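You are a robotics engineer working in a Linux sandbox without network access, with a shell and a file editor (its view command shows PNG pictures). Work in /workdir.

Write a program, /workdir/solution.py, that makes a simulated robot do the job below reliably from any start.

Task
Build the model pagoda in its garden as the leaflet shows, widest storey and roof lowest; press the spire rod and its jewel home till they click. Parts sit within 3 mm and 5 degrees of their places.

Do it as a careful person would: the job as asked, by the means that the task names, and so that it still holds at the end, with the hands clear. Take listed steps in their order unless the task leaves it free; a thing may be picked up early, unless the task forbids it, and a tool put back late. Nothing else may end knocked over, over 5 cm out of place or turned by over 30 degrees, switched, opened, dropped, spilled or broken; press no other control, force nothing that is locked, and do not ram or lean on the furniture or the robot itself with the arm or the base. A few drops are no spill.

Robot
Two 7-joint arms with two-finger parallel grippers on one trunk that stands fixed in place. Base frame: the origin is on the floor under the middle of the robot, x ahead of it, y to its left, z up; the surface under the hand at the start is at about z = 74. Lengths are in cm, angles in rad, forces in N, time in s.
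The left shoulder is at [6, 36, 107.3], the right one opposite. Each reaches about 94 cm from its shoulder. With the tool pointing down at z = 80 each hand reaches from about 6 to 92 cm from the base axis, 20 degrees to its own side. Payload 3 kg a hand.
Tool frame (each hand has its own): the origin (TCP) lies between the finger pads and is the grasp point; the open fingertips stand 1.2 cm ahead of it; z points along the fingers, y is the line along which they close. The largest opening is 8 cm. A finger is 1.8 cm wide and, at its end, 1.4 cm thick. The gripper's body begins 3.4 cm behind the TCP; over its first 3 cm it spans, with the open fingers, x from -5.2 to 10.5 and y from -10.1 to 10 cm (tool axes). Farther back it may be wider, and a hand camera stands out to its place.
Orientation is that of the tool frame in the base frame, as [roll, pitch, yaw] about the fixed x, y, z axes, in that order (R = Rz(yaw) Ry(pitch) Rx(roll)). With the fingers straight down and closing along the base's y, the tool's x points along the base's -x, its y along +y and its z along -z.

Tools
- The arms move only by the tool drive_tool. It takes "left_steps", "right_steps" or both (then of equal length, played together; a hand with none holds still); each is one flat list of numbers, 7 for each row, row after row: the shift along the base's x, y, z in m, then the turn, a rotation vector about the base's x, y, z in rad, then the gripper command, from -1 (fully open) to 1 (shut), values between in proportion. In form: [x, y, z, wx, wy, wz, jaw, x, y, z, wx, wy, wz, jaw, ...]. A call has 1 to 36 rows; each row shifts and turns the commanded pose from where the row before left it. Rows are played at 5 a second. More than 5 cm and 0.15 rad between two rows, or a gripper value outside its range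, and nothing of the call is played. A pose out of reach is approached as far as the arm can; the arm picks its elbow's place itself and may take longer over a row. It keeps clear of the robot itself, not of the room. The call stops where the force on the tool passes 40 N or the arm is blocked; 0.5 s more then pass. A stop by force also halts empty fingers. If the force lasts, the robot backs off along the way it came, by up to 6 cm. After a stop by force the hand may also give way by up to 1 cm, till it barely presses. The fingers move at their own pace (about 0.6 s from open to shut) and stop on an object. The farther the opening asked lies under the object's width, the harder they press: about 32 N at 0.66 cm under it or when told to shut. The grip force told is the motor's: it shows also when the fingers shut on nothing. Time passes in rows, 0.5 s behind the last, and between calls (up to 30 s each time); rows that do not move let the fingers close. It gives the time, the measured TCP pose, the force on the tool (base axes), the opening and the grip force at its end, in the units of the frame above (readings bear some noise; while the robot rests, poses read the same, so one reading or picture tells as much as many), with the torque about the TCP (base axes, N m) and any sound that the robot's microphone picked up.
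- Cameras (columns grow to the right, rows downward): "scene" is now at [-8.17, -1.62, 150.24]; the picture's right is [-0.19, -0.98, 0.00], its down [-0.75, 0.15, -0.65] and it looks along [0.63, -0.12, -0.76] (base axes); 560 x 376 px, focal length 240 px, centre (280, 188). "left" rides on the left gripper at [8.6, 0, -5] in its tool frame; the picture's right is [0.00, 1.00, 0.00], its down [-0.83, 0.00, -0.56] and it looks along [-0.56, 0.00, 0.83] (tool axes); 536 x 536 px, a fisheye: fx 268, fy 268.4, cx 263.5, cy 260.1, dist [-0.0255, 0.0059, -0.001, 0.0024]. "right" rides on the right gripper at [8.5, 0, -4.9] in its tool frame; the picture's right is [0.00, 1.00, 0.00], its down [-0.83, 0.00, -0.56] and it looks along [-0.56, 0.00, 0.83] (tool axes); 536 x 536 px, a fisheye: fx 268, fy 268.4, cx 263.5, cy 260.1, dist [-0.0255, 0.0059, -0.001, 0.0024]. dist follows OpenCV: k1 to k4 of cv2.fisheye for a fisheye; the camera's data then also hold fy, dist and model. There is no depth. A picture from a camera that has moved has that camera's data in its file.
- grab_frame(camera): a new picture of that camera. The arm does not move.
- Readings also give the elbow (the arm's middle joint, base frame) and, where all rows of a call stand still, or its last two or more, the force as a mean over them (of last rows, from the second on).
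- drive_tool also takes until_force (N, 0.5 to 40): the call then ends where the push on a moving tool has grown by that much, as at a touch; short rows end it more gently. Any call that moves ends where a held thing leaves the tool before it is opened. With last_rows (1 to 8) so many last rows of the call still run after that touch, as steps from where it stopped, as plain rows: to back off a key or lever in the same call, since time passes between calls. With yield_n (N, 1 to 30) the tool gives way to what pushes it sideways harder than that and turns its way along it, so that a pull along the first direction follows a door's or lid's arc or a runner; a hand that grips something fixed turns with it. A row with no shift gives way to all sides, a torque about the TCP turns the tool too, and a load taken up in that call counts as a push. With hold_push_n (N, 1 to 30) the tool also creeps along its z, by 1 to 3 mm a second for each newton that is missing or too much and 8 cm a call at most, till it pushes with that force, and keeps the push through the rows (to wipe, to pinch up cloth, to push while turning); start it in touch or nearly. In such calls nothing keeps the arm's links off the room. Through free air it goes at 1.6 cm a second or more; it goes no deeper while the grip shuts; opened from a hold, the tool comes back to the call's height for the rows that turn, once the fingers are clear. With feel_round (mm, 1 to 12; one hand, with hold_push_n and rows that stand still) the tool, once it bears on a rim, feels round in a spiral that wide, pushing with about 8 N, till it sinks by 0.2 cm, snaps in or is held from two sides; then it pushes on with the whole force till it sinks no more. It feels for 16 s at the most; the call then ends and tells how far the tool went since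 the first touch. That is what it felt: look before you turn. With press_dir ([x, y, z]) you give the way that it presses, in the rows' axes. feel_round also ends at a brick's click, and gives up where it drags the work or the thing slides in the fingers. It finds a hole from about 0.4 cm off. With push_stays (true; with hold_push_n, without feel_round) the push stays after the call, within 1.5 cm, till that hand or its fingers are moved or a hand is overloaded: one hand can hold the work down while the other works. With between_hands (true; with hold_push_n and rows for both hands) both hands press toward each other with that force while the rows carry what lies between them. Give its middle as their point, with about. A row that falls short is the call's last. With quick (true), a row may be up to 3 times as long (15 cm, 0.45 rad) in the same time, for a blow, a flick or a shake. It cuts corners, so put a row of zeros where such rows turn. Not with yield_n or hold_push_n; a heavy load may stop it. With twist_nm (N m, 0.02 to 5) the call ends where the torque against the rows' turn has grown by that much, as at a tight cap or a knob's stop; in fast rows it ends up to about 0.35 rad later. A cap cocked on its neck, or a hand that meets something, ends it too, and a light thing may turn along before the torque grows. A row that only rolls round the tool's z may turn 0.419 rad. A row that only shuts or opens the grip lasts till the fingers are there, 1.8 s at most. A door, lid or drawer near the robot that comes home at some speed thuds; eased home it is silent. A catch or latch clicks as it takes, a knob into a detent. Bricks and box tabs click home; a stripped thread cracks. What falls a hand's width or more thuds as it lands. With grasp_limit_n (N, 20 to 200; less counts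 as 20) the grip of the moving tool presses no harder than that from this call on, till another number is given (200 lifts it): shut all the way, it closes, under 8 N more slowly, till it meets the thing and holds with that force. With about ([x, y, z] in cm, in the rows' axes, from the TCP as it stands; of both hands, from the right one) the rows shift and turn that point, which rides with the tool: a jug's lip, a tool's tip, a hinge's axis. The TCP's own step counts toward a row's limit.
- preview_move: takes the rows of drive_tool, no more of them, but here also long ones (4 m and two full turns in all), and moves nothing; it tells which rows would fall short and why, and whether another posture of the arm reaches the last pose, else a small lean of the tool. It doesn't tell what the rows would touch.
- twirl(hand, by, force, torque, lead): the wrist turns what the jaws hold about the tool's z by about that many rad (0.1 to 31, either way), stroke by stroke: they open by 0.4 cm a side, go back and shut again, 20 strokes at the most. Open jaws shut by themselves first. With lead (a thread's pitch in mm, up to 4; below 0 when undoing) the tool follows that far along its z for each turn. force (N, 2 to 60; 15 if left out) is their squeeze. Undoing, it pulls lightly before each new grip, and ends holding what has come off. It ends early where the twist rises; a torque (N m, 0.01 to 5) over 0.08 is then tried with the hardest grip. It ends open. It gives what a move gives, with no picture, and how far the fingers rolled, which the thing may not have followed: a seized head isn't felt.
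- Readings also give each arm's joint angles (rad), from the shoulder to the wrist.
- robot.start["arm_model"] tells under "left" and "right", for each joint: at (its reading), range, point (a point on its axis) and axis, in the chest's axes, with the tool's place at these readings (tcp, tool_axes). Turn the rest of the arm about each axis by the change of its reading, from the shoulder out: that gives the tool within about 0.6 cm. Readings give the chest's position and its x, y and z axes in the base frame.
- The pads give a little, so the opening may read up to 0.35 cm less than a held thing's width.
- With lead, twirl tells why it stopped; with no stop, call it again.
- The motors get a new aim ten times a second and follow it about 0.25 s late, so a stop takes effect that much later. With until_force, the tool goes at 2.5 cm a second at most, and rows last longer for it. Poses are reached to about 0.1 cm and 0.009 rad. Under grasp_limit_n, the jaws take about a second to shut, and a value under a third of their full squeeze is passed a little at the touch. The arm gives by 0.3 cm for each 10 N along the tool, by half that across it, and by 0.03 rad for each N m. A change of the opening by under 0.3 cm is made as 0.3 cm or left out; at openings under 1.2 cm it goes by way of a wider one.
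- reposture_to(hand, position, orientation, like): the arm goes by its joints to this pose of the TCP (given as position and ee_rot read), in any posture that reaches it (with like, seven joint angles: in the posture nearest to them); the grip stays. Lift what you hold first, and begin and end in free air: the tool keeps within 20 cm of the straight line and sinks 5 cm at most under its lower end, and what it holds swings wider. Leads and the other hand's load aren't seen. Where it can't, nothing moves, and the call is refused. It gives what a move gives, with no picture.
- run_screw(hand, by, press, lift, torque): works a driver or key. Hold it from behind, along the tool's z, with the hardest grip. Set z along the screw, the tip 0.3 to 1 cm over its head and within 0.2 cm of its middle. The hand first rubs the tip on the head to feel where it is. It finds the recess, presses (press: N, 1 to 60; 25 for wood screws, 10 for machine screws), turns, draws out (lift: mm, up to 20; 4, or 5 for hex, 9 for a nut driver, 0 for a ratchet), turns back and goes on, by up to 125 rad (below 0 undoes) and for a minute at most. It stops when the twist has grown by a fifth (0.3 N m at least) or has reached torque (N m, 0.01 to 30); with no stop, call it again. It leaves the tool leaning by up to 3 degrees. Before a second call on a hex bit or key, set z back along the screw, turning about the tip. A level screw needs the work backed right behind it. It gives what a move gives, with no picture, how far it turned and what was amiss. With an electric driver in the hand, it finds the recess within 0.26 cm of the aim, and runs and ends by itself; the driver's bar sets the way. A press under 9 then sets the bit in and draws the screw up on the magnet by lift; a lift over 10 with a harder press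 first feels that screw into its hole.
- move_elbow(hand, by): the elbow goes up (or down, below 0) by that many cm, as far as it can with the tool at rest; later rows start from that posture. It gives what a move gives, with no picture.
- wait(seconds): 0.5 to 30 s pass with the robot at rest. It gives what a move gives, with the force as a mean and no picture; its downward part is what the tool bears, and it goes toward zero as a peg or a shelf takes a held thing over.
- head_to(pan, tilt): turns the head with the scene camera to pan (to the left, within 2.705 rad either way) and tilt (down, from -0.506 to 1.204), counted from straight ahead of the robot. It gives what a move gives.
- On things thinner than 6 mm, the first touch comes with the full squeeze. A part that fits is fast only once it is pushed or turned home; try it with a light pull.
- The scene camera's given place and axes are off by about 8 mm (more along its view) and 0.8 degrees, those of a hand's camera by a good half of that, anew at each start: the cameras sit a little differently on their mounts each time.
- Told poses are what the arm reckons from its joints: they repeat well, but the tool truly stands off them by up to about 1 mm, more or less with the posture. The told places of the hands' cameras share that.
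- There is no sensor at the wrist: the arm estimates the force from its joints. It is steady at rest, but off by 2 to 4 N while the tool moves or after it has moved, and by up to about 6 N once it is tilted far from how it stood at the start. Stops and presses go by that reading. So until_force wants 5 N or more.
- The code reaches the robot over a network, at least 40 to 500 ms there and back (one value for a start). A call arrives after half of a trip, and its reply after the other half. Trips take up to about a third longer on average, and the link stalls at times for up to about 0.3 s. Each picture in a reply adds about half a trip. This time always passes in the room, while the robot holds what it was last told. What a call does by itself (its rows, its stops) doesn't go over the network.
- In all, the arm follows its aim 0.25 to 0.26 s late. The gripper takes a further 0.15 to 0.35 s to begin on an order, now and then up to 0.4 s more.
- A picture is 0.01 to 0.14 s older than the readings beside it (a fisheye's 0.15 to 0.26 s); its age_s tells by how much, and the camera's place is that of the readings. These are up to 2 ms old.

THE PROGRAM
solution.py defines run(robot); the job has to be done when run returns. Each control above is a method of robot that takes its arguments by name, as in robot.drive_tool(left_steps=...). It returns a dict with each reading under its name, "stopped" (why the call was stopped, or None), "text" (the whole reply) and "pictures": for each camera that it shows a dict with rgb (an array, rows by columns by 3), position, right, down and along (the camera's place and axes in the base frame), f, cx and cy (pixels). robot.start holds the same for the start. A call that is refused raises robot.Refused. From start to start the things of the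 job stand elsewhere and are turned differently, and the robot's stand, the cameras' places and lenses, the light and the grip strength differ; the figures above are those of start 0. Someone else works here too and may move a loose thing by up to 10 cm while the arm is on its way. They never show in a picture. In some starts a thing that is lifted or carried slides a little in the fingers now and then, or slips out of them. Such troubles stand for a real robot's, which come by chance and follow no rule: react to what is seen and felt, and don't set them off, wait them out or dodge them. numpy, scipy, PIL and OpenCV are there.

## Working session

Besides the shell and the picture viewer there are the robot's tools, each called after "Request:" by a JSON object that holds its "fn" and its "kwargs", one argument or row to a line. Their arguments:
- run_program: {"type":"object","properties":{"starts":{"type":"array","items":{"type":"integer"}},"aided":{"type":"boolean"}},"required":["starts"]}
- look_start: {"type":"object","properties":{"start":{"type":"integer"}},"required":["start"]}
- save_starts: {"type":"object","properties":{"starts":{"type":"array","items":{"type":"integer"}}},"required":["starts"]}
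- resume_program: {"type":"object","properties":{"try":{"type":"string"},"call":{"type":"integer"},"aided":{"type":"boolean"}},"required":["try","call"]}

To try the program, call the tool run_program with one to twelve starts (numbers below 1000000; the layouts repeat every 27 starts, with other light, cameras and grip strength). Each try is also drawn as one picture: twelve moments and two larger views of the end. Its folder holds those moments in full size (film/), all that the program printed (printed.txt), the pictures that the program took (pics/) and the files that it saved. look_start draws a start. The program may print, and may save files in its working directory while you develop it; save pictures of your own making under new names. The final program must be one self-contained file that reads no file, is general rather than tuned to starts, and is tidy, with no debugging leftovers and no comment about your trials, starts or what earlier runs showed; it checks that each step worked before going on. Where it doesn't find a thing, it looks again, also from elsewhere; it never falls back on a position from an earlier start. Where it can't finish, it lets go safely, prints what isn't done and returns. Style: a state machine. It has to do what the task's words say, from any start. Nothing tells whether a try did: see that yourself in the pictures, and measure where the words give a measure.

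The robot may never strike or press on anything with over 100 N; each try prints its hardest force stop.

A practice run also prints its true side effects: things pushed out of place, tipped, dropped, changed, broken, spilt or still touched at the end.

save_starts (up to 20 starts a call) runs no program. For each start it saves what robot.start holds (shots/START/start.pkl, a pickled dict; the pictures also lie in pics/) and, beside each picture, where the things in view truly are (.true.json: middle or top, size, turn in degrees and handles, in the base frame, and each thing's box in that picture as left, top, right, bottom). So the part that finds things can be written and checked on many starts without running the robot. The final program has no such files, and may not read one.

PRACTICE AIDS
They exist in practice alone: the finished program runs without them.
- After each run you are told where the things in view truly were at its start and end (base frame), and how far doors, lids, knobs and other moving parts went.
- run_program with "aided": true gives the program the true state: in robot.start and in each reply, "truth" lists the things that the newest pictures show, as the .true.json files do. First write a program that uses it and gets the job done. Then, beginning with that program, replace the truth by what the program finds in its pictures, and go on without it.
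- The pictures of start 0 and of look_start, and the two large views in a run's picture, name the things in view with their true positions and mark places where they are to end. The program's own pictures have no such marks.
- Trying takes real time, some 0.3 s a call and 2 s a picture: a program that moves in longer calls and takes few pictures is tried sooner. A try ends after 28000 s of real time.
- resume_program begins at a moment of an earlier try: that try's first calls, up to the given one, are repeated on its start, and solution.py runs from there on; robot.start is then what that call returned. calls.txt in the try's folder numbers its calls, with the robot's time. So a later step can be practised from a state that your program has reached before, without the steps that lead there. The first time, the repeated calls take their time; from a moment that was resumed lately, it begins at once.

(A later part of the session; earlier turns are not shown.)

```bash
cd /workdir && cat src/1_geometry.py src/2_shapes.py
```

```text
"""Builds the model pagoda in its garden with two arms and their hand cameras.

Lengths are in cm, angles in rad. A pose is a 4x4 matrix in the base frame.
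"""
from contextlib import suppress
from dataclasses import dataclass, replace
from functools import cached_property, lru_cache
from itertools import islice, product

import cv2
import numpy as np
from scipy.spatial import ConvexHull
from scipy.spatial.transform import Rotation

TABLE = 74.0
WORK_AREA = ((20.0, -82.0), (99.0, 52.0))
DEGREE = np.pi / 180
QUARTER = np.pi / 2


# ---------------------------------------------------------------- geometry

def frame(shift=(0, 0, 0), turn=(0, 0, 0)):
    """The pose with this origin and this rotation vector."""
    pose = np.eye(4)
    pose[:3, :3] = cv2.Rodrigues(np.array(turn, float))[0]
    pose[:3, 3] = shift
    return pose


def yawed(angle):
    return frame(turn=(0, 0, angle))


def pitched(angle):
    return frame(turn=(0, angle, 0))


def lifted(height):
    return frame((0, 0, height))


def inverse(pose):
    return np.linalg.inv(pose)


def placed(pose, points):
    return np.asarray(points, float) @ pose[:3, :3].T + pose[:3, 3]


def length(vectors):
    return np.sqrt(np.einsum("...i,...i", vectors, vectors))


def unit(vectors):
    return vectors / np.maximum(length(vectors), 1e-9)[..., None]


def turn_between(start, end):
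    """The rotation vector, in base axes, that turns one pose into the other."""
    return Rotation.from_matrix(end[:3, :3] @ start[:3, :3].T).as_rotvec()


def turn_onto(start, end):
    """The rotation vector that lays one unit vector onto another."""
    axis = np.cross(start, end)
    return unit(axis) * np.arctan2(length(axis), np.dot(start, end))


def turned_about(point, turn):
    return frame(point, turn) @ frame(-np.asarray(point))


def wrapped(angle, period=2 * np.pi):
    return (angle + period / 2) % period - period / 2


def lean(pose):
    """How far the pose's z is from straight up."""
    return np.arccos(np.clip(pose[2, 2], -1, 1))


def levelled(pose):
    return turned_about(pose[:3, 3], turn_onto(pose[:3, 2], np.eye(3)[2])) @ pose


def yaw_of(pose):
    return np.arctan2(pose[1, 0] - pose[0, 1], pose[0, 0] + pose[1, 1])


def pointing(position, yaw=0.0, tilt=0.0):
    """A tool pose: fingers down, then tilted away from the camera's side, then turned."""
    return frame(position, (0, 0, yaw)) @ pitched(np.pi - tilt)


def swing_and_yaw(tool):
    swing = turn_onto(np.array([0, 0, -1.0]), tool[:3, 2])
    level = frame(turn=-swing) @ tool
    return swing, np.arctan2(-level[0, 1], level[1, 1])


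def shares(distance, angle, stride):
    """Progress after each row of a move, gentler at both ends."""
    count = int(np.ceil(max(distance / stride, angle / 0.12))) + 1
    steps = np.ones(count)
    steps[[0, -1]] = 0.5
    return np.cumsum(steps) / steps.sum()


def straight(start, end, stride):
    """Poses along the direct way between two poses."""
    shift, turn = end[:3, 3] - start[:3, 3], turn_between(start, end)
    return [frame(start[:3, 3] + s * shift, s * turn) @ frame(-start[:3, 3]) @ start
            for s in shares(length(shift), length(turn), stride)]


def sweep(start, end, spin, stride):
    """Poses between two tool poses, turning the way round that is nearest to spin."""
    (swing, yaw), (end_swing, end_yaw) = swing_and_yaw(start), swing_and_yaw(end)
    spin += wrapped(end_yaw - yaw - spin)
    shift, tip = end[:3, 3] - start[:3, 3], end_swing - swing
    return [frame(start[:3, 3] + s * shift, swing + s * tip) @ pointing((0, 0, 0), yaw + s * spin)
            for s in shares(length(shift), abs(spin) + length(tip), stride)]


def box_corners(low, high):
    return np.array(list(product(*zip(low, high))), float)


# ---------------------------------------------------------------- shapes of the parts

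PLAIN, RED, GOLD, WOOD, GREEN, SLATE, STONE, BROWN, UNSEEN = range(9)


def square(half, z, deep=None, x=0.0, y=0.0):
    """Corners of a level rectangle that spans half each way in x, and deep in y."""
    return np.array([[1, 1, 0], [-1, 1, 0], [-1, -1, 0], [1, -1, 0]]) * (half, deep or half, 0) + (x, y, z)


def circle(radius, z, count=16):
    angles = np.arange(count) * 2 * np.pi / count
    return np.c_[radius * np.cos(angles), radius * np.sin(angles), np.full(count, z)]


class Shape:
    """Coloured convex solids, with sample points along the edges that show in pictures."""

    def __init__(self, spacing=0.3):
        self.spacing = spacing
        self.matt_above = np.inf     # above this height only its contour shows
        self.planes, self.colours, self.corners = [], [], []
        self.edges, self.flanks = [], []

    def solid(self, colour, *loops):
        self.corners.append(np.vstack(loops))
        self.planes.append(np.unique(ConvexHull(self.corners[-1]).equations.round(5), axis=0))
        self.colours.append(colour)

    def edge(self, start, end, facing=(0, 0, 0)):
        """A sharp edge; with facing, one that counts only when seen from that side."""
        start, run = np.array(start, float), np.subtract(end, start)
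        count = max(1, int(length(run) / self.spacing) - 1)
        self.edges += [(start + run * (i + 1) / (count + 1), unit(run), facing) for i in range(count)]

    def loop(self, corners):
        for start, end in zip(corners, np.roll(corners, -1, 0)):
            self.edge(start, end)

    def block(self, colour, lower, upper, foot=True):
        self.solid(colour, lower, upper)
        for corners in [upper] + [lower] * foot:
            self.loop(corners)
        if upper[0, 2] - lower[0, 2] > 0.45:
            for start, end in zip(lower, upper):
                self.edge(start, end)

    def peg(self, colour, half, top, chamfer):
        self.solid(colour, square(half - chamfer, 0), square(half, chamfer), square(half, top))
        self.loop(square(half - chamfer / 2, chamfer / 2))
        for start, end in zip(square(half, chamfer), square(half, top)):
            self.edge(start, end)

    def rim(self, radius, z):
        points = circle(radius, z, max(10, int(22 * radius)))
        self.edges += [(point, (-point[1] / radius, point[0] / radius, 0), (0, 0, 0)) for point in points]

    def turned(self, colour, *profile):
        """A convex solid of revolution through these (radius, height) pairs."""
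        self.solid(colour, *[circle(*point) for point in profile])
        for (r0, z0), (r1, z1) in zip(profile, profile[1:]):
            count = max(1, round(np.hypot(r1 - r0, z1 - z0) / 0.22))
            self.flanks += [(r0 + (r1 - r0) * s, z0 + (z1 - z0) * s, (r1 - r0) / (z1 - z0))
                            for s in (np.arange(count) + 0.5) / count]

    def finish(self):
        most = max(map(len, self.planes))
        self.planes = np.array([np.resize(planes, (most, 4)) for planes in self.planes], np.float32)
        self.colours = np.array(self.colours)
        self.edges = np.array(self.edges, float).reshape(-1, 3, 3)
        self.flanks = np.array(self.flanks).reshape(-1, 3)
        self.corners = np.vstack(self.corners)
        self.low, self.high = self.corners.min(0), self.corners.max(0)
        self.middle = (self.low + self.high) / 2
        self.radius = length(self.corners - self.middle).max()
        return self

    def cast(self, origins, directions, shrink=0.0):
        """How far each ray goes to the shape (inf if it misses), and the colour it meets."""
        normals = self.planes[..., :3].reshape(-1, 3).T
        layout = (-1, *self.planes.shape[:2])
        out = (np.float32(origins) @ normals).reshape(layout) + self.planes[..., 3] + np.float32(shrink)
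        rate = (np.float32(directions) @ normals).reshape(layout) + np.float32(1e-9)
        crossing = -out / rate
        enter = np.where(rate < 0, crossing, 0).max(2)
        enter[enter >= np.where(rate > 0, crossing, np.inf).min(2)] = np.inf
        return enter.min(1), self.colours[enter.argmin(1)]

    def outline(self, eye):
        """Edge points and their tangents, with the contours of round solids as seen from eye."""
        points, tangents, facing = self.edges.transpose(1, 0, 2)
        shown = ((eye - points) * facing).sum(1) >= 0
        if (matt := points[:, 2] > self.matt_above).any():
            shown[matt] = np.isinf(self.cast(eye, points[matt] * (1.08, 1.08, 1) - eye)[0])
        points, tangents = [points[shown]], [tangents[shown]]
        radius, z, slope = self.flanks.T
        cosine = (radius + slope * (eye[2] - z)) / np.hypot(*eye[:2])
        radius, z, slope, cosine = (values[abs(cosine) < 0.97] for values in (radius, z, slope, cosine))
        for side in (1, -1):
            angle = np.arctan2(eye[1], eye[0]) + side * np.arccos(cosine)
            points.append(np.c_[radius * np.cos(angle), radius * np.sin(angle), z])
            tangents.append(unit(np.c_[slope * np.cos(angle), slope * np.sin(angle), np.ones_like(z)]))
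        return np.vstack(points), np.vstack(tangents)

    @cached_property
    def skin(self):
        """Points all over the surface, for keeping clear of it."""
        step = np.clip(self.radius / 16, 0.35, 1.2)
        points = [self.corners]
        for axis, side in product(range(3), (1, -1)):
            spans = [np.linspace(a + 0.02, b - 0.02, int((b - a) / step) + 2) for a, b in zip(self.low, self.high)]
            spans[axis] = [-30.0 * side]
            origins = np.array(list(product(*spans)))
            direction = np.eye(3)[axis] * side
            depth = self.cast(origins, np.tile(direction, (len(origins), 1)))[0]
            points.append(origins[depth < 99] + depth[depth < 99, None] * direction)
        points = np.vstack(points)
        return points[np.unique((points / step).round(), axis=0, return_index=True)[1]]


LAWN = 1.58
STAIR_SEAT = (-2.816, 0.0, 0.6)
LANTERN_SEATS = [(-5.2, 4.5, LAWN - 0.89), (-5.2, -4.5, LAWN - 0.89)]
TREE_SEAT = (4.5, 8.4, LAWN - 0.87)
PAGODA_SEAT = (2.6, 0.0, 2.59)
STOREY_HEIGHT, PLUG_LENGTH, ROOF_DECK, CAP_TOP = 2.2, 0.71, 1.8, 4.06
ROD_LENGTH, ROD_DEPTH, DOME_HEIGHT, JEWEL_DEPTH = 6.8, 1.17, 1.21, 0.97


def garden_shape():
    shape = Shape(0.7)
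    x, deck = PAGODA_SEAT[0], PAGODA_SEAT[2]
    shape.block(BROWN, square(7.91, 0.28, 10.915), square(7.91, LAWN + 0.02, 10.915))
    shape.solid(GREEN, square(7.45, 1.0, 10.445), square(7.45, LAWN + 0.025, 10.445))
    shape.loop(square(7.45, LAWN + 0.02, 10.445))
    shape.block(STONE, square(3.986, LAWN + 0.02, x=x), square(3.986, deck, x=x))
    shape.block(WOOD, square(2.467, deck, x=x), square(2.467, 3.345, x=x))
    shape.block(WOOD, square(2.467, 3.345, x=x), square(2.33, 3.587, x=x), foot=False)
    shape.solid(STONE, *[square(1.75, z, 1.5, -5.7) for z in (1.0, LAWN + 0.028)])
    shape.spacing = 0.3
    sockets = [(0.72, 0.72, seat) for seat in LANTERN_SEATS] + [(0.52, 0.52, TREE_SEAT), (1.123, 1.546, STAIR_SEAT)]
    for half, deep, (x, y, _) in sockets:
        shape.solid(UNSEEN, *[square(half, z, deep, x, y) for z in (1.0, LAWN + 0.028)])
        shape.loop(square(half, LAWN + 0.02, deep, x, y))
    return shape.finish()


def leaflet_shape():
    shape = Shape(1.2)

    def sheet(left, right, low, high, front):
        return placed(pitched(0.6), [(-front, y, z) for y, z in [(left, low), (right, low), (right, high), (left, high)]])

    for colour, bounds, front in [(PLAIN, (20.85, -20.85, 1.0, 30.5), 0), (GREEN, (-10.55, -19.45, 2.3, 9.0), 0.01),
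                                  (SLATE, (-12.75, -17.35, 4.4, 8.9), 0.02)]:
        shape.solid(colour, sheet(*bounds, front), sheet(*bounds, -0.8))
        shape.loop(sheet(*bounds, front))
        shape.spacing = 0.5
    for bounds in (10.05, 0, 1.8, 28.7), (20.15, -10.05, 10.5, 19.6):
        shape.loop(sheet(*bounds, 0))
    return shape.finish()


def rack_shape():
    shape = Shape(0.7)
    shape.block(WOOD, square(13.25, 0, 2.6), square(13.25, 1.5, 2.6))
    return shape.finish()


def storey_shape(half):
    shape = Shape()
    for k in range(4):
        shape.solid(RED, *[placed(yawed(k * QUARTER), square(0.2, z, half, half - 0.2)) for z in (0, STOREY_HEIGHT)])
    for size, z in product((half, half - 0.39), (0, STOREY_HEIGHT)):
        shape.loop(square(size, z))
    for corner in square(half, 0):
        shape.edge(corner, corner + (0, 0, STOREY_HEIGHT))
    return shape.finish()


def roof_shape(half, plug, capped):
    shape = Shape(0.4)
    shape.peg(WOOD, plug, PLUG_LENGTH, 0.14)
    shape.solid(SLATE, square(half - 0.03, 0.8), square(half - 0.03, 0.92), square(half - 1.2, 1.1))
    along = np.linspace(-0.92, 0.92, 18)
    for k, (z, rise, side) in product(range(4), [(0.78, 0.05, 1), (0.93, 0.2, -1)]):
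        eave = placed(yawed(k * QUARTER), np.c_[np.full(18, half), along * half, z + rise * along ** 2])
        for start, end in zip(eave, eave[1:]):
            shape.edge(start, end, side * yawed(k * QUARTER)[:3, 0])
    if capped:
        shape.solid(SLATE, square(half - 1.2, 1.1), square(1.1, 2.7))
        shape.spacing = 0.25
        shape.block(GOLD, square(1.106, 2.71), square(1.106, CAP_TOP))
        shape.loop(square(0.32, CAP_TOP))
    else:
        boss = plug - 0.24
        shape.solid(SLATE, square(half - 1.2, 1.1), square(boss + 0.6, ROOF_DECK))
        shape.block(WOOD, square(boss, ROOF_DECK), square(boss, 2.65))
        shape.block(WOOD, square(boss, 2.65), square(boss - 0.1, 2.9), foot=False)
    return shape.finish()


def lantern_shape():
    shape = Shape(0.25)
    shape.peg(STONE, 0.69, 0.89, 0.1)
    shape.block(STONE, square(1.0, 0.89), square(1.0, 1.19))
    shape.solid(STONE, square(1.0, 1.19), square(0.5, 1.45))
    shape.block(STONE, square(0.5, 1.45), square(0.5, 2.5), foot=False)
    shape.block(STONE, square(0.8, 2.5), square(0.8, 3.78))
    shape.block(STONE, square(1.15, 3.78), square(1.15, 4.0))
    shape.block(STONE, square(1.15, 4.0), square(0.17, 4.74), foot=False)
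    for k in range(4):
        shape.loop(placed(yawed(k * QUARTER) @ frame((0.8, 0, 3.17), (0, QUARTER, 0)), square(0.37, 0, 0.41)))
    return shape.finish()


def stair_shape():
    shape = Shape(0.25)
    steps = [(-1.1, 1.3), (-0.37, 1.63), (0.35, 1.96)]
    for front, top in steps:
        shape.solid(STONE, *[square((1.1 - front) / 2, z, 1.49, (1.1 + front) / 2) for z in (0, top)])
    profile = [(-1.1, 0), steps[0], (-0.37, 1.3), steps[1], (0.35, 1.63), steps[2], (1.1, 1.96), (1.1, 0)]
    for x, z in profile:
        shape.edge((x, -1.49, z), (x, 1.49, z))
    for y in (-1.49, 1.49):
        shape.loop(np.array([(x, y, z) for x, z in profile]))
    return shape.finish()


def tree_shape():
    shape = Shape(0.17)
    shape.matt_above = 4
    shape.peg(BROWN, 0.5, 0.87, 0.1)
    shape.turned(BROWN, (0.48, 1.3), (0.44, 3.05))
    for colour, foot, head in [(BROWN, (0.82, 0.87), (0.48, 1.3)), (GREEN, (1.68, 3.05), (0.96, 4.67)),
                               (GREEN, (1.38, 4.67), (0.8, 6.18)), (GREEN, (0.985, 6.18), (0.08, 8.31))]:
        shape.turned(colour, foot, head)
        shape.rim(*foot)
    return shape.finish()


def peg_shape():
    shape = Shape(0.1)
    shape.peg(BROWN, 0.5, 0.87, 0.1)
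    return shape.finish()


def gold_shape(profile, rims):
    shape = Shape()
    shape.turned(GOLD, *profile)
    for rim in rims:
        shape.rim(*rim)
    return shape.finish()


@dataclass(eq=False)
class Kind:
    """A kind of thing, the ways it can rest, and where fingers may take it."""
    name: str
    shape: Shape
    colour: int
    fold: int                # how many turns about its axis look alike; 0 if it is round
    widths: tuple = ()       # width between the pads, closing along its y and, if it differs, along its x
    floors: tuple = ()       # the height on it down to which the fingers reach, likewise
    shifts: tuple = (0,)     # how far off its axis the pads may lie
    tips: tuple = ()         # the turns about its x and y, from upright, in which it may lie
    tumbles: tuple = ()      # those in which it lies only after a fall
    count: int = 1
    most_skew: float = 0.2   # by how much the pads may miss its widest place

    def tip_of(self, pose):
        """In which of its ways it rests at this pose."""
        return min((UPRIGHT, *self.tips, *self.tumbles), key=lambda tip: lean(pose @ inverse(frame(turn=(*tip, 0)))))

    def rest(self, tip, x, y, yaw, ground=TABLE):
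        """Its pose when it rests with its middle over this spot."""
        turn = yawed(yaw) @ frame(turn=(*tip, 0))
        middle = placed(turn, self.shape.middle)
        return frame((x - middle[0], y - middle[1], ground - placed(turn, self.shape.corners)[:, 2].min())) @ turn

    @property
    def sides(self):
        """From how many sides it can be gripped."""
        return 4 if self.fold and self is not TREE else 24


UPRIGHT, LYING, FLIPPED = (0, 0), (0, QUARTER), (0, np.pi)
SIZES = ("widest", "wide", "middling", "narrow", "narrowest")
HALVES = (2.9, 2.65, 2.4, 2.15, 1.9)
GARDEN = Kind("garden", garden_shape(), GREEN, 1)
RACK = Kind("rack", rack_shape(), WOOD, 2)
LEAFLET = Kind("leaflet", leaflet_shape(), GREEN, 1)
STOREYS = [Kind(size + " storey", storey_shape(half), RED, 4, (2 * half,), (0.55,), (0, half - 0.9),
                tumbles=(LYING, FLIPPED)) for size, half in zip(SIZES, HALVES)]
ROOFS = [Kind(size + " roof", roof_shape(half + 2.82, half - 0.435, False), SLATE, 4, (2 * half - 1.37,), (1.92,))
         for size, half in zip(SIZES, HALVES[:4])]
ROOFS.append(Kind("narrowest roof", roof_shape(4.72, 1.465, True), SLATE, 4, (2.2,), (2.85,)))
TREE = Kind("tree", tree_shape(), GREEN, 4, (2.7,), (3.92,), (0, 0.3, 0.6), ((0, 1.76), (0, 1.87)))
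TREE_PEG = Kind("tree's peg", peg_shape(), BROWN, 4)
LANTERN = Kind("lantern", lantern_shape(), STONE, 4, (2.3,), (3.05,), (0, 0.3, 0.6), ((0, 1.52),), count=2)
STAIR = Kind("stair", stair_shape(), STONE, 1, (3.0, 2.2), (1.12, 0.25), (0, 0.25, 0.6), (),
             (LYING, (0, -QUARTER), (0, -2.716), (QUARTER, 0), (-QUARTER, 0)))
ROD = Kind("rod", gold_shape([(0.28, 0), (0.28, ROD_LENGTH)], [(0.24, 0), (0.24, ROD_LENGTH)]),
           GOLD, 0, (0.58,), (3.0,), (0, 1.0), (LYING,))
DOME = Kind("dome", gold_shape([(1.04, 0), (1.04, 0.5), (0.96, 0.78), (0.76, 1.04), (0.52, DOME_HEIGHT)],
                               [(1.04, 0), (0.32, 0), (0.32, DOME_HEIGHT)]),
            GOLD, 0, (2.08,), (0.13,), tumbles=(LYING, FLIPPED))
RINGS = Kind("ring stack", gold_shape([(0.84, 0), (0.84, 3.4)], [(0.84, 0), (0.84, 3.4), (0.33, 0), (0.33, 3.4)]),
             GOLD, 0, (1.7,), (1.1,), (0, 0.5, 0.8), (LYING,))
JEWEL = Kind("jewel", gold_shape([(0.62, 0), (0.78, 0.3), (0.78, 1.2), (0.44, 1.75), (0.04, 2.25)],
                                 [(0.62, 0), (0.3, 0)]), GOLD, 0, (1.56,), (0.14,), (0, 0.55, 0.8), (LYING,))
PARTS = [*ROOFS, *STOREYS, TREE, LANTERN, STAIR, ROD, DOME, RINGS, JEWEL]


def alike(kind, pose, near):
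    """Of the poses in which the kind looks as it does at this one, the nearest to another."""
    yaw = yaw_of(inverse(pose) @ near)
    return pose @ yawed(yaw - wrapped(yaw, 2 * np.pi / kind.fold) if kind.fold else yaw)


@dataclass(eq=False)
class Body:
    """One thing in the room."""
    kind: Kind
    pose: np.ndarray
    quality: float = 0.0
    held: bool = False
    built: bool = False

    @property
    def shape(self):
        return self.kind.shape

    @property
    def middle(self):
        return placed(self.pose, self.shape.middle)

    def spheres(self):
        points = placed(self.pose, self.shape.skin)
        return np.c_[points, np.zeros(len(points))]
```

```bash
cd /workdir && cat src/6_plans.py src/7_fitting.py
```

```text
# ---------------------------------------------------------------- plans

SPARE_OPENING = 1.3
HOVER = 4.5
AWKWARD = 3.5
MEETING_PLACE = (40, 0, TABLE + 24)


@dataclass(eq=False)
class Slot:
    """A place in the model."""
    kind: Kind
    base: "Slot"             # the slot of the part that takes it
    seat: np.ndarray         # its pose on that part
    depth: float             # how far it slides home
    drop: float = 0.0        # how far above its seat it is let go
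    snaps: bool = False
    body: Body = None
    tries: float = 0
    foreseen: bool = False

    @property
    def pose(self):
        return (self.base.body or self.base).pose @ self.seat

    @property
    def place(self):
        """Its pose were there no play in the joints below it."""
        return self.base.place @ self.seat if self.base else self.body.pose

    @property
    def target(self):
        return self.pose @ lifted(self.drop)


def leaflet_steps(garden):
    ground = Slot(GARDEN, None, np.eye(4), 0, body=garden)
    sockets = [(TREE, TREE_SEAT), (STAIR, STAIR_SEAT)] + [(LANTERN, seat) for seat in LANTERN_SEATS]
    slots = [Slot(kind, ground, frame(seat), LAWN + 0.02 - seat[2]) for kind, seat in sockets]
    below, seat, depth = ground, frame(PAGODA_SEAT), 1.04
    for storey, roof in zip(STOREYS, ROOFS):
        slots.append(Slot(storey, below, seat, depth))
        slots.append(Slot(roof, slots[-1], lifted(STOREY_HEIGHT - PLUG_LENGTH), PLUG_LENGTH))
        below, seat, depth = slots[-1], lifted(ROOF_DECK), 1.12
    rod, bare = Slot(ROD, below, lifted(CAP_TOP - ROD_DEPTH), ROD_DEPTH, snaps=True), ROD_LENGTH - ROD_DEPTH
    return slots + [rod, Slot(DOME, rod, lifted(ROD_DEPTH), bare, drop=1.3),
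                    Slot(RINGS, rod, lifted(ROD_DEPTH + DOME_HEIGHT), bare - DOME_HEIGHT),
                    Slot(JEWEL, rod, lifted(ROD_LENGTH - JEWEL_DEPTH), JEWEL_DEPTH, snaps=True)]


@lru_cache(maxsize=None)
def holds_on(kind):
    """Tool poses on a part, by side and style, with the width between the pads and a cost for each."""
    pad = np.array(list(product(np.linspace(-0.7, 0.7, 8), [-6], np.linspace(-0.9, 1.0, 16))))
    styles = [(tilt * DEGREE, shift * way) for tilt in np.arange(-97.5, 98, 7.5) for shift in kind.shifts
              for way in ((np.sign(tilt),) if tilt else (1, -1) if shift else (1,))]
    own = Body(kind, np.eye(4)).spheres()
    tools, widths, costs = [], [], []
    for side, (tilt, shift) in product(range(kind.sides), styles):
        width, floor = (values[side % len(values)] for values in (kind.widths, kind.floors))
        height = floor + 1.2 * abs(np.cos(tilt)) + 0.9 * abs(np.sin(tilt))
        tool = yawed(2 * np.pi * side / kind.sides) @ pointing((-shift, 0, height), 0, tilt)
        skew = width - 12 + sum(kind.shape.cast(placed(tool, pad * (1, way, 1)), np.tile(way * tool[:3, 1], (len(pad), 1)))[0].min()
                                for way in (1, -1))
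        fits = width < OPEN - 1 and skew < kind.most_skew
        fits = fits and box_gap(tool[None], PALM_BOXES + CAMERA_BOXES, own, -99)[0] > 0.1
        tools.append(tool)
        widths.append(width)
        costs.append(0.9 * abs(shift) / np.sqrt(width / 2) + 8 * max(skew - 0.2, 0) if fits else np.inf)
    return [np.reshape(values, (kind.sides, len(styles), *np.shape(values[0]))) for values in (tools, widths, costs)]


def crowding(arm, tool, joints, width, spheres, least=0.05):
    """A cost for how little room the hand has on its way down to a pose; inf if it has none."""
    way = np.array([lifted(height) @ tool for height in (0, 1.5, 4)])
    finger_gap = box_gap(way, finger_boxes(width) + finger_boxes(width + SPARE_OPENING), spheres).min()
    palm_gap = min(box_gap(way, PALM_BOXES + CAMERA_BOXES, spheres).min(), arm.link_gap(joints[None], spheres)[0] - 1)
    if finger_gap < least or palm_gap < least + 0.25:
        return np.inf
    return 2 * max(0.6 - finger_gap, 0) + max(1.7 - palm_gap, 0)


class Reach:
    """For each hold, how awkward it is for an arm with the part at a pose; inf where it can't be done."""

    def __init__(self, arm, kind, pose, spheres, usable, picking):
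        holds, self.widths, hold_costs = holds_on(kind)
        self.arm, self.kind, self.tools = arm, kind, pose @ holds
        self.spheres = spheres[length(spheres[:, :2] - pose[:2, 3]) < 45]
        tilts = np.arccos(np.clip(-self.tools[..., 2, 2], -1, 1)) / (30 * DEGREE)
        slants = abs(self.tools[..., 2, 1])
        usable = usable & np.isfinite(hold_costs) & (slants < (0.65 if picking else 0.15)) & (tilts < (1.9 if picking else 3.3))
        if picking:
            costs = hold_costs + tilts + 0.3 * tilts ** 2 + 6 * slants
        else:
            # The other hand's camera is to come near, and to see round parts from the side of a finger.
            costs = 0.3 * tilts + 1.5 * np.maximum(arm.sign * self.tools[..., 1, 2], 0)
            costs += 0.6 * (not kind.fold) * self.tools[..., 0, 1] ** 2
        self.costs = np.where(usable, costs, np.inf)
        self.joints, self.checked = np.zeros((*usable.shape, 7)), ~usable
        if usable.any():
            self.joints[usable], strain = arm.solve(self.tools[usable])
            self.costs[usable] += np.maximum(strain, arm.solve(lifted(HOVER) @ self.tools[usable])[1])
        for tool in arm.shunned:
            near = length(self.tools[..., :3, 3] - tool[:3, 3]) < 2.5
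            unlike = ((self.tools[..., :3, :3] - tool[:3, :3]) ** 2).sum((2, 3))
            self.costs += near * (0.7 + 2.5 * np.exp(-unlike / 0.6))

    def check(self, *hold):
        """Adds the crowding to a hold's cost, once; tells whether that was still to do."""
        if self.checked[hold]:
            return False
        self.costs[hold] += crowding(self.arm, self.tools[hold], self.joints[hold], self.widths[hold], self.spheres)
        self.checked[hold] = True
        return True


@dataclass
class Transfer:
    """One arm takes a body by a hold and puts it down at a pose: in a slot, or else on the table."""
    arm: Arm
    body: Body
    hold: np.ndarray
    width: float
    target: np.ndarray
    slot: Slot
    cost: float


def as_lump(body, pose, floor):
    """The body taken for a thing with this pose that may be pinched from any side, down to this height."""
    shape = Shape()
    shape.solid(UNSEEN, placed(inverse(pose) @ body.pose, body.shape.corners))
    widths = 2 * abs(shape.corners[0] @ placed(yawed(QUARTER), circle(1, 0, 24)).T).max(0)
    return Kind("lump", shape.finish(), UNSEEN, 0, tuple(widths), (floor,), (0, 0.5), most_skew=0.6)


def meeting(giver, taker):
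    """A pose in which one hand offers its load, and the hold by which the other takes it from the far side, crosswise."""
    kind, best = giver.load.kind, (np.inf, None, None)
    offers = np.array([frame(MEETING_PLACE, (giver.sign * QUARTER, 0, 0)) @ yawed((k + 0.5) * QUARTER) for k in range(4)])
    for side in range(kind.sides):
        hold = yawed(2 * np.pi * side / kind.sides) @ pointing((0, 0, kind.floors[0] + 1.2))
        facing = giver.grip @ hold
        if abs(facing[1, 1]) < 0.14 and facing[2, 2] < -0.96:
            strains = giver.solve(offers)[1] + taker.solve(offers @ facing)[1]
            if strains.min() < best[0]:
                best = strains.min(), offers[strains.argmin()], hold
    return best[1:]


class Planner:
    """Chooses arm and hold among these bodies, and where to set a part down when one hold won't do."""

    def __init__(self, arms, bodies):
        self.arms, self.bodies = arms, bodies

    def spheres(self, without, arm=None):
        return np.vstack([body.spheres() for body in self.bodies if body is not without]
                         + [other.parked for other in self.arms if arm and other is not arm])

    def picks(self, body, pose, kind=None):
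        return [Reach(arm, kind or body.kind, pose, self.spheres(body, arm), True, True) for arm in self.arms]

    def transfer(self, body, picks, target, slot=None):
        """The best way to bring a body to a target, or to a pose that looks the same; None if there is none."""
        kind, best = picks[0].kind, None
        holds, widths, _ = holds_on(kind)
        steps = range(0, kind.sides, kind.sides // (kind.fold or kind.sides)) if lean(target) < 0.2 else [0]
        turned_sides = np.add.outer(steps, range(kind.sides)) % kind.sides
        for pick in picks:
            usable = np.any([np.roll(np.isfinite(pick.costs), step, 0) for step in steps], 0)
            place = Reach(pick.arm, kind, target, self.spheres(body, pick.arm), usable, False)
            while (totals := pick.costs + place.costs[turned_sides]).min() < (best.cost if best else np.inf):
                step, side, style = np.unravel_index(totals.argmin(), totals.shape)
                if not pick.check(side, style) and not place.check(turned_sides[step, side], style):
                    turned = target @ yawed(2 * np.pi * steps[step] / kind.sides)
                    best = Transfer(pick.arm, body, holds[side, style], widths[side, style], turned, slot, totals.min())
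        return best

    def direct(self, body, pose, slot):
        return self.transfer(body, self.picks(body, pose), slot.target, slot)

    def free_spots(self, body, near):
        """Spots on the table with room for this body and a hand: handy ones near a point come first."""
        spheres = self.spheres(body)[::4]
        spots = np.array(list(product(np.arange(38, 72, 2.5), self.bodies[0].middle[1] + np.arange(-40, 41, 2.5))))
        room = np.array([length(spheres[:, :2] - spot).min() for spot in spots]) - body.shape.radius
        costs = length(spots - near[:2]) / 15 + abs(spots[:, 0] - 50) / 10 + np.maximum(8 - room, 0)
        chosen = []
        for spot in spots[room > 2][np.argsort(costs[room > 2])]:
            if len(chosen) < 3 and all(length(spot - other) > 12 for other in [*chosen, body.middle[:2]]):
                chosen.append(spot)
        return chosen

    def moves(self, body):
        """Transfers to free spots: those that leave the body upright first, then those that leave it lying."""
        kind, picks = body.kind, self.picks(body, body.pose)
        tips = [UPRIGHT] * (kind is not ROD) + [tip for tip in kind.tips if tip is kind.tip_of(body.pose)]
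        for tip, spot in product(tips, self.free_spots(body, body.middle)):
            yaws = {0: (0,), 1: range(0, 360, 90), 4: (0, 45)}[kind.fold] if tip is UPRIGHT else range(0, 360, 45)
            transfers = [self.transfer(body, picks, kind.rest(tip, *spot, yaw * DEGREE)) for yaw in yaws]
            yield from sorted(filter(None, transfers), key=lambda transfer: transfer.cost)

    def pinch(self, body, pose, floors, targets):
        """The first transfer to one of the targets that takes the body as a lump, not by its usual holds."""
        offset = inverse(body.pose) @ pose
        for floor in floors:
            picks = self.picks(body, pose, as_lump(body, pose, floor))
            for transfer in filter(None, (self.transfer(body, picks, target @ offset) for target in targets)):
                return replace(transfer, hold=offset @ transfer.hold, target=transfer.target @ inverse(offset))
        return None

    def pinch_out(self, body):
        """A transfer that moves the body to a free spot as it lies, pinched from whichever side has room."""
        levels = placed(body.pose, body.shape.corners)[:, 2]
        foot = frame((*body.middle[:2], levels.min())) @ yawed(np.arctan2(-body.pose[0, 1], body.pose[1, 1]))
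        targets = [frame((*spot, TABLE) - foot[:3, 3]) @ body.pose for spot in self.free_spots(body, body.middle)]
        return self.pinch(body, foot, (0.15, np.ptp(levels) - 1), targets)

    def righting(self, body):
        """A transfer that rolls a tumbled body over, so that it comes to rest one face nearer to upright."""
        kind, tip = body.kind, body.kind.tip_of(body.pose)
        if tip not in kind.tumbles or tip is FLIPPED:
            return None
        tip, spots = np.array(tip), [body.middle[:2], *self.free_spots(body, body.middle)]
        goal = max((rest for rest in np.array([UPRIGHT, *kind.tumbles]) if 0 <= rest @ tip < tip @ tip - 0.1
                    and abs(np.cross([*rest, 0], [*tip, 0])[2]) < 0.1), key=length)
        axis = body.pose[:3, :2] @ unit(tip)
        halfway = frame(body.middle, axis * length(tip - goal) / 2) @ yawed(np.arctan2(-axis[0], axis[1]))
        yaws = np.arctan2(axis[1], axis[0]) - np.arctan2(tip[1], tip[0]) + np.arange(8) * QUARTER / 2
        targets = [kind.rest(goal + short * unit(tip), *spot, yaw)
                   for short, spot, yaw in product((0, 0.15, 0.3), spots, yaws)]
        return self.pinch(body, halfway, (-0.25, 0.1), targets)

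    def fetch(self, body, slot, later, limit=np.inf):
        """A transfer to a spot from which the body can later go into its slot at a cost under the limit."""
        ways = [(first.cost + second.cost, first) for first in islice(self.moves(body), 8)
                if (second := later.direct(body, first.target, slot)) and second.cost < limit]
        return min(ways, key=lambda way: way[0])[1] if ways else None

    def neighbours(self, body):
        """The loose parts about a body that can be set aside, the nearest first."""
        skin = body.spheres()[::5, None, :3]
        gaps = {other: length(other.spheres()[::3, :3] - skin).min() for other in self.bodies
                if other.kind in PARTS and other.kind is not ROD and not other.built and other is not body}
        return sorted((other for other in gaps if gaps[other] < 9), key=gaps.get)

    def making_room(self, body):
        """A transfer that clears a neighbour out of the way of a body."""
        for other in self.neighbours(body):
            for transfer in self.moves(other):
                if length(transfer.target[:2, 3] - body.middle[:2]) > 14:
                    return transfer
        return None

    def choice(self, slot):
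        """The loose part that best fills a slot, and its direct transfer if it has one."""
        bodies = sorted((body for body in self.bodies if body.kind is slot.kind and not body.built),
                        key=lambda body: -body.quality)[:slot.kind.count]
        return min(((body, self.direct(body, body.pose, slot)) for body in bodies),
                   key=lambda pair: pair[1].cost if pair[1] else np.inf, default=(None, None))

    def detour(self, body, slot, later):
        """A transfer that helps on a body that can't go straight into its slot, or None."""
        if transfer := self.fetch(body, slot, later) or self.righting(body):
            return transfer
        neighbours = self.neighbours(body)
        cleared = Planner(self.arms, [other for other in self.bodies if other not in neighbours])
        if any(cleared.moves(body)):
            return self.making_room(body) or self.pinch_out(body)
        return self.pinch_out(body) or self.making_room(body)

    def plan(self, slot):
        """The next transfer towards filling this slot, or None."""
        body, transfer = self.choice(slot)
        return transfer or body and self.detour(body, slot, self)

    def foresee(self, slots):
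        """A transfer that fetches a part now which the growing model would cut off; None if there is none."""
        later = Planner(self.arms, list(self.bodies))
        for slot in slots:
            body, transfer = later.choice(slot)
            if body and not slot.foreseen:
                early = (self.detour(body, slot, later) if not transfer
                         else transfer.cost > AWKWARD and self.fetch(body, slot, later, transfer.cost - 1.5))
                if early:
                    return early
            slot.foreseen = True
            later.bodies = [other for other in later.bodies if other is not body] + [Body(slot.kind, slot.pose, built=True)]
        return None
# ---------------------------------------------------------------- bringing a part to its slot

def lookouts(observer, builder, slot, bodies, spheres):
    """Poses from which the observer sees how the builder's load meets its slot, the best first."""
    mouth = placed(slot.pose, (0, 0, slot.depth))
    skin = builder.load.shape.skin
    foot = skin[skin[:, 2] < 0.7]
    foot = placed(builder.load.pose, foot[::1 + len(foot) // 16])
    points = np.vstack([foot, foot - (0, 0, builder.load.pose[2, 3] - mouth[2] - 0.1)])
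    screens = [builder.blind(False)] + [body for body in bodies if body not in (builder.load, slot.base.body)]
    sight = unit(placed(builder.pose, CAMERA) - mouth)
    best_rise = 12 if slot.kind in ROOFS else 22
    choices = list(product(range(0, 360, 15), (0, 12, 22, 34), (20, 22, 24, 26, 29, 33, 38), (0, 16, 32)))
    tools = np.array([vantage(mouth, yaw * DEGREE, rise * DEGREE, distance, (56 - rise - upright) * DEGREE)
                      for yaw, rise, distance, upright in choices])
    joints, costs = observer.solve(tools)
    eyes = tools[:, :3, :3] @ CAMERA + tools[:, :3, 3]
    costs += [abs(rise - best_rise) / 15 + distance / 6 + upright / 60 for _, rise, distance, upright in choices]
    costs += 3 * (unit(eyes - mouth) @ sight) ** 2
    if not slot.kind.fold:
        costs -= 2 * abs(unit((eyes - mouth)[:, :2]) @ builder.pose[:2, 1])
    weighed = np.zeros(len(tools), bool)
    while np.isfinite(costs.min()):
        i = costs.argmin()
        if weighed[i]:
            costs[i] = np.inf
            yield tools[i]
            continue
        weighed[i] = True
        gap = min(box_gap(tools[i:i + 1], hand_boxes(OPEN), spheres)[0], observer.link_gap(joints[i:i + 1], spheres)[0] - 1)
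        costs[i] += 5 * blocked(eyes[i], points, screens).mean() + max(2 - gap, 0) if gap > 1.5 else np.inf


def in_hand(arm):
    """How a load may sit differently from what is thought."""
    return lambda body: Freedom([body], arm.pose, (0.2, 0.08, 0.2, 0.01, 0.025, 0.01))


def measure_load(arm, views, others):
    """Finds where the load sits in the hand, allowing for a slip; tells whether it is there."""
    body, tool = arm.load, arm.pose
    others = [other for other in others if other is not body]
    near = search(body.kind, [body.pose], grid(tool[:3, ::2].T, 0.3, 0.05), views, others)
    match = best_fit([Body(body.kind, body.pose), *near], views, others, in_hand(arm))
    poses = [turned_about(tool[:3, 3], tool[:3, 1] * turn * DEGREE) @ match.pose for turn in range(-36, 37, 4)]
    slipped = search(body.kind, poses, grid(tool[:3, ::2].T, 1.2, 0.08), views, others)[:4]
    slipped = best_fit(slipped, views, others, in_hand(arm))
    if slipped.quality > match.quality + 0.14:
        match = slipped
    body.pose, body.quality = match.pose, match.quality
    if body.kind is TREE:
        measure_spin(arm, views)
    arm.grip = inverse(tool) @ body.pose
    return body.quality > 0.35


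def measure_spin(arm, views):
    """Finds how the square peg of the held tree is turned, unless an earlier look showed it as clearly."""
    tree, pegs = arm.load, []
    for spin in np.arange(-45, 45, 7.5) * DEGREE:
        peg = Body(TREE_PEG, tree.pose @ yawed(spin))
        fit([Freedom([peg], peg.pose, (0.03, 0.03, 0.03, 1e-4, 1e-4, 0.1))], views, [tree], (3, 2, 1.5))
        pegs.append((evidence([peg], views, [tree])[0], yaw_of(inverse(tree.pose) @ peg.pose)))
    support, spin = max(pegs)
    if support > arm.spin_support:
        tree.pose, arm.spin_support = tree.pose @ yawed(spin), support + 0.1


def measure_joint(arm, scene, views):
    """Fits the load and the model together."""
    fit([in_hand(arm)(arm.load), *scene.play(), scene.model()], views, scene.bodies, (4, 3, 2, 1.5, 1.5))
    arm.grip = inverse(arm.pose) @ arm.load.pose


def loosely(body):
    return Freedom([body], body.pose, (0.1, 0.1, 0.2, 0.02, 0.02, 0.02))


def measure_seating(body, slot, scene, views):
    """Finds a part that was let go at its slot; gives its pose relative to its seat."""
    others = [other for other in scene.bodies if other is not body]
    scene.register(views)
    matches = [Body(body.kind, alike(body.kind, slot.pose, body.pose)), Body(body.kind, body.pose)]
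    match = best_fit(matches, views, others, loosely)
    body.pose = match.pose
    fit([loosely(body), *scene.play(), scene.model()], views, others, (4, 3, 2, 1.5))
    body.quality = agreement(body, views, others)
    return inverse(alike(body.kind, slot.pose, body.pose)) @ body.pose


def knocked_out(slot, views, bodies):
    """The best guess at where a slot's part is, if the views show that it has left its seat; else None."""
    others = [other for other in bodies if other is not slot.body]
    near = views_of(slot.body.middle, views, others, 2)
    seated = best_fit([Body(slot.kind, slot.body.pose)], near, others, loosely)
    if len(near) < 2 or seated.quality > CONVINCING and lean(seated.pose) < 4 * DEGREE:
        return None
    stray = spot_stray(slot.kind, slot.body.middle, near, others)
    moved = length(stray.middle - slot.body.middle) > 0.3 or lean(stray.pose) > 5 * DEGREE
    return stray if moved and stray.quality > seated.quality - 0.02 else None
```

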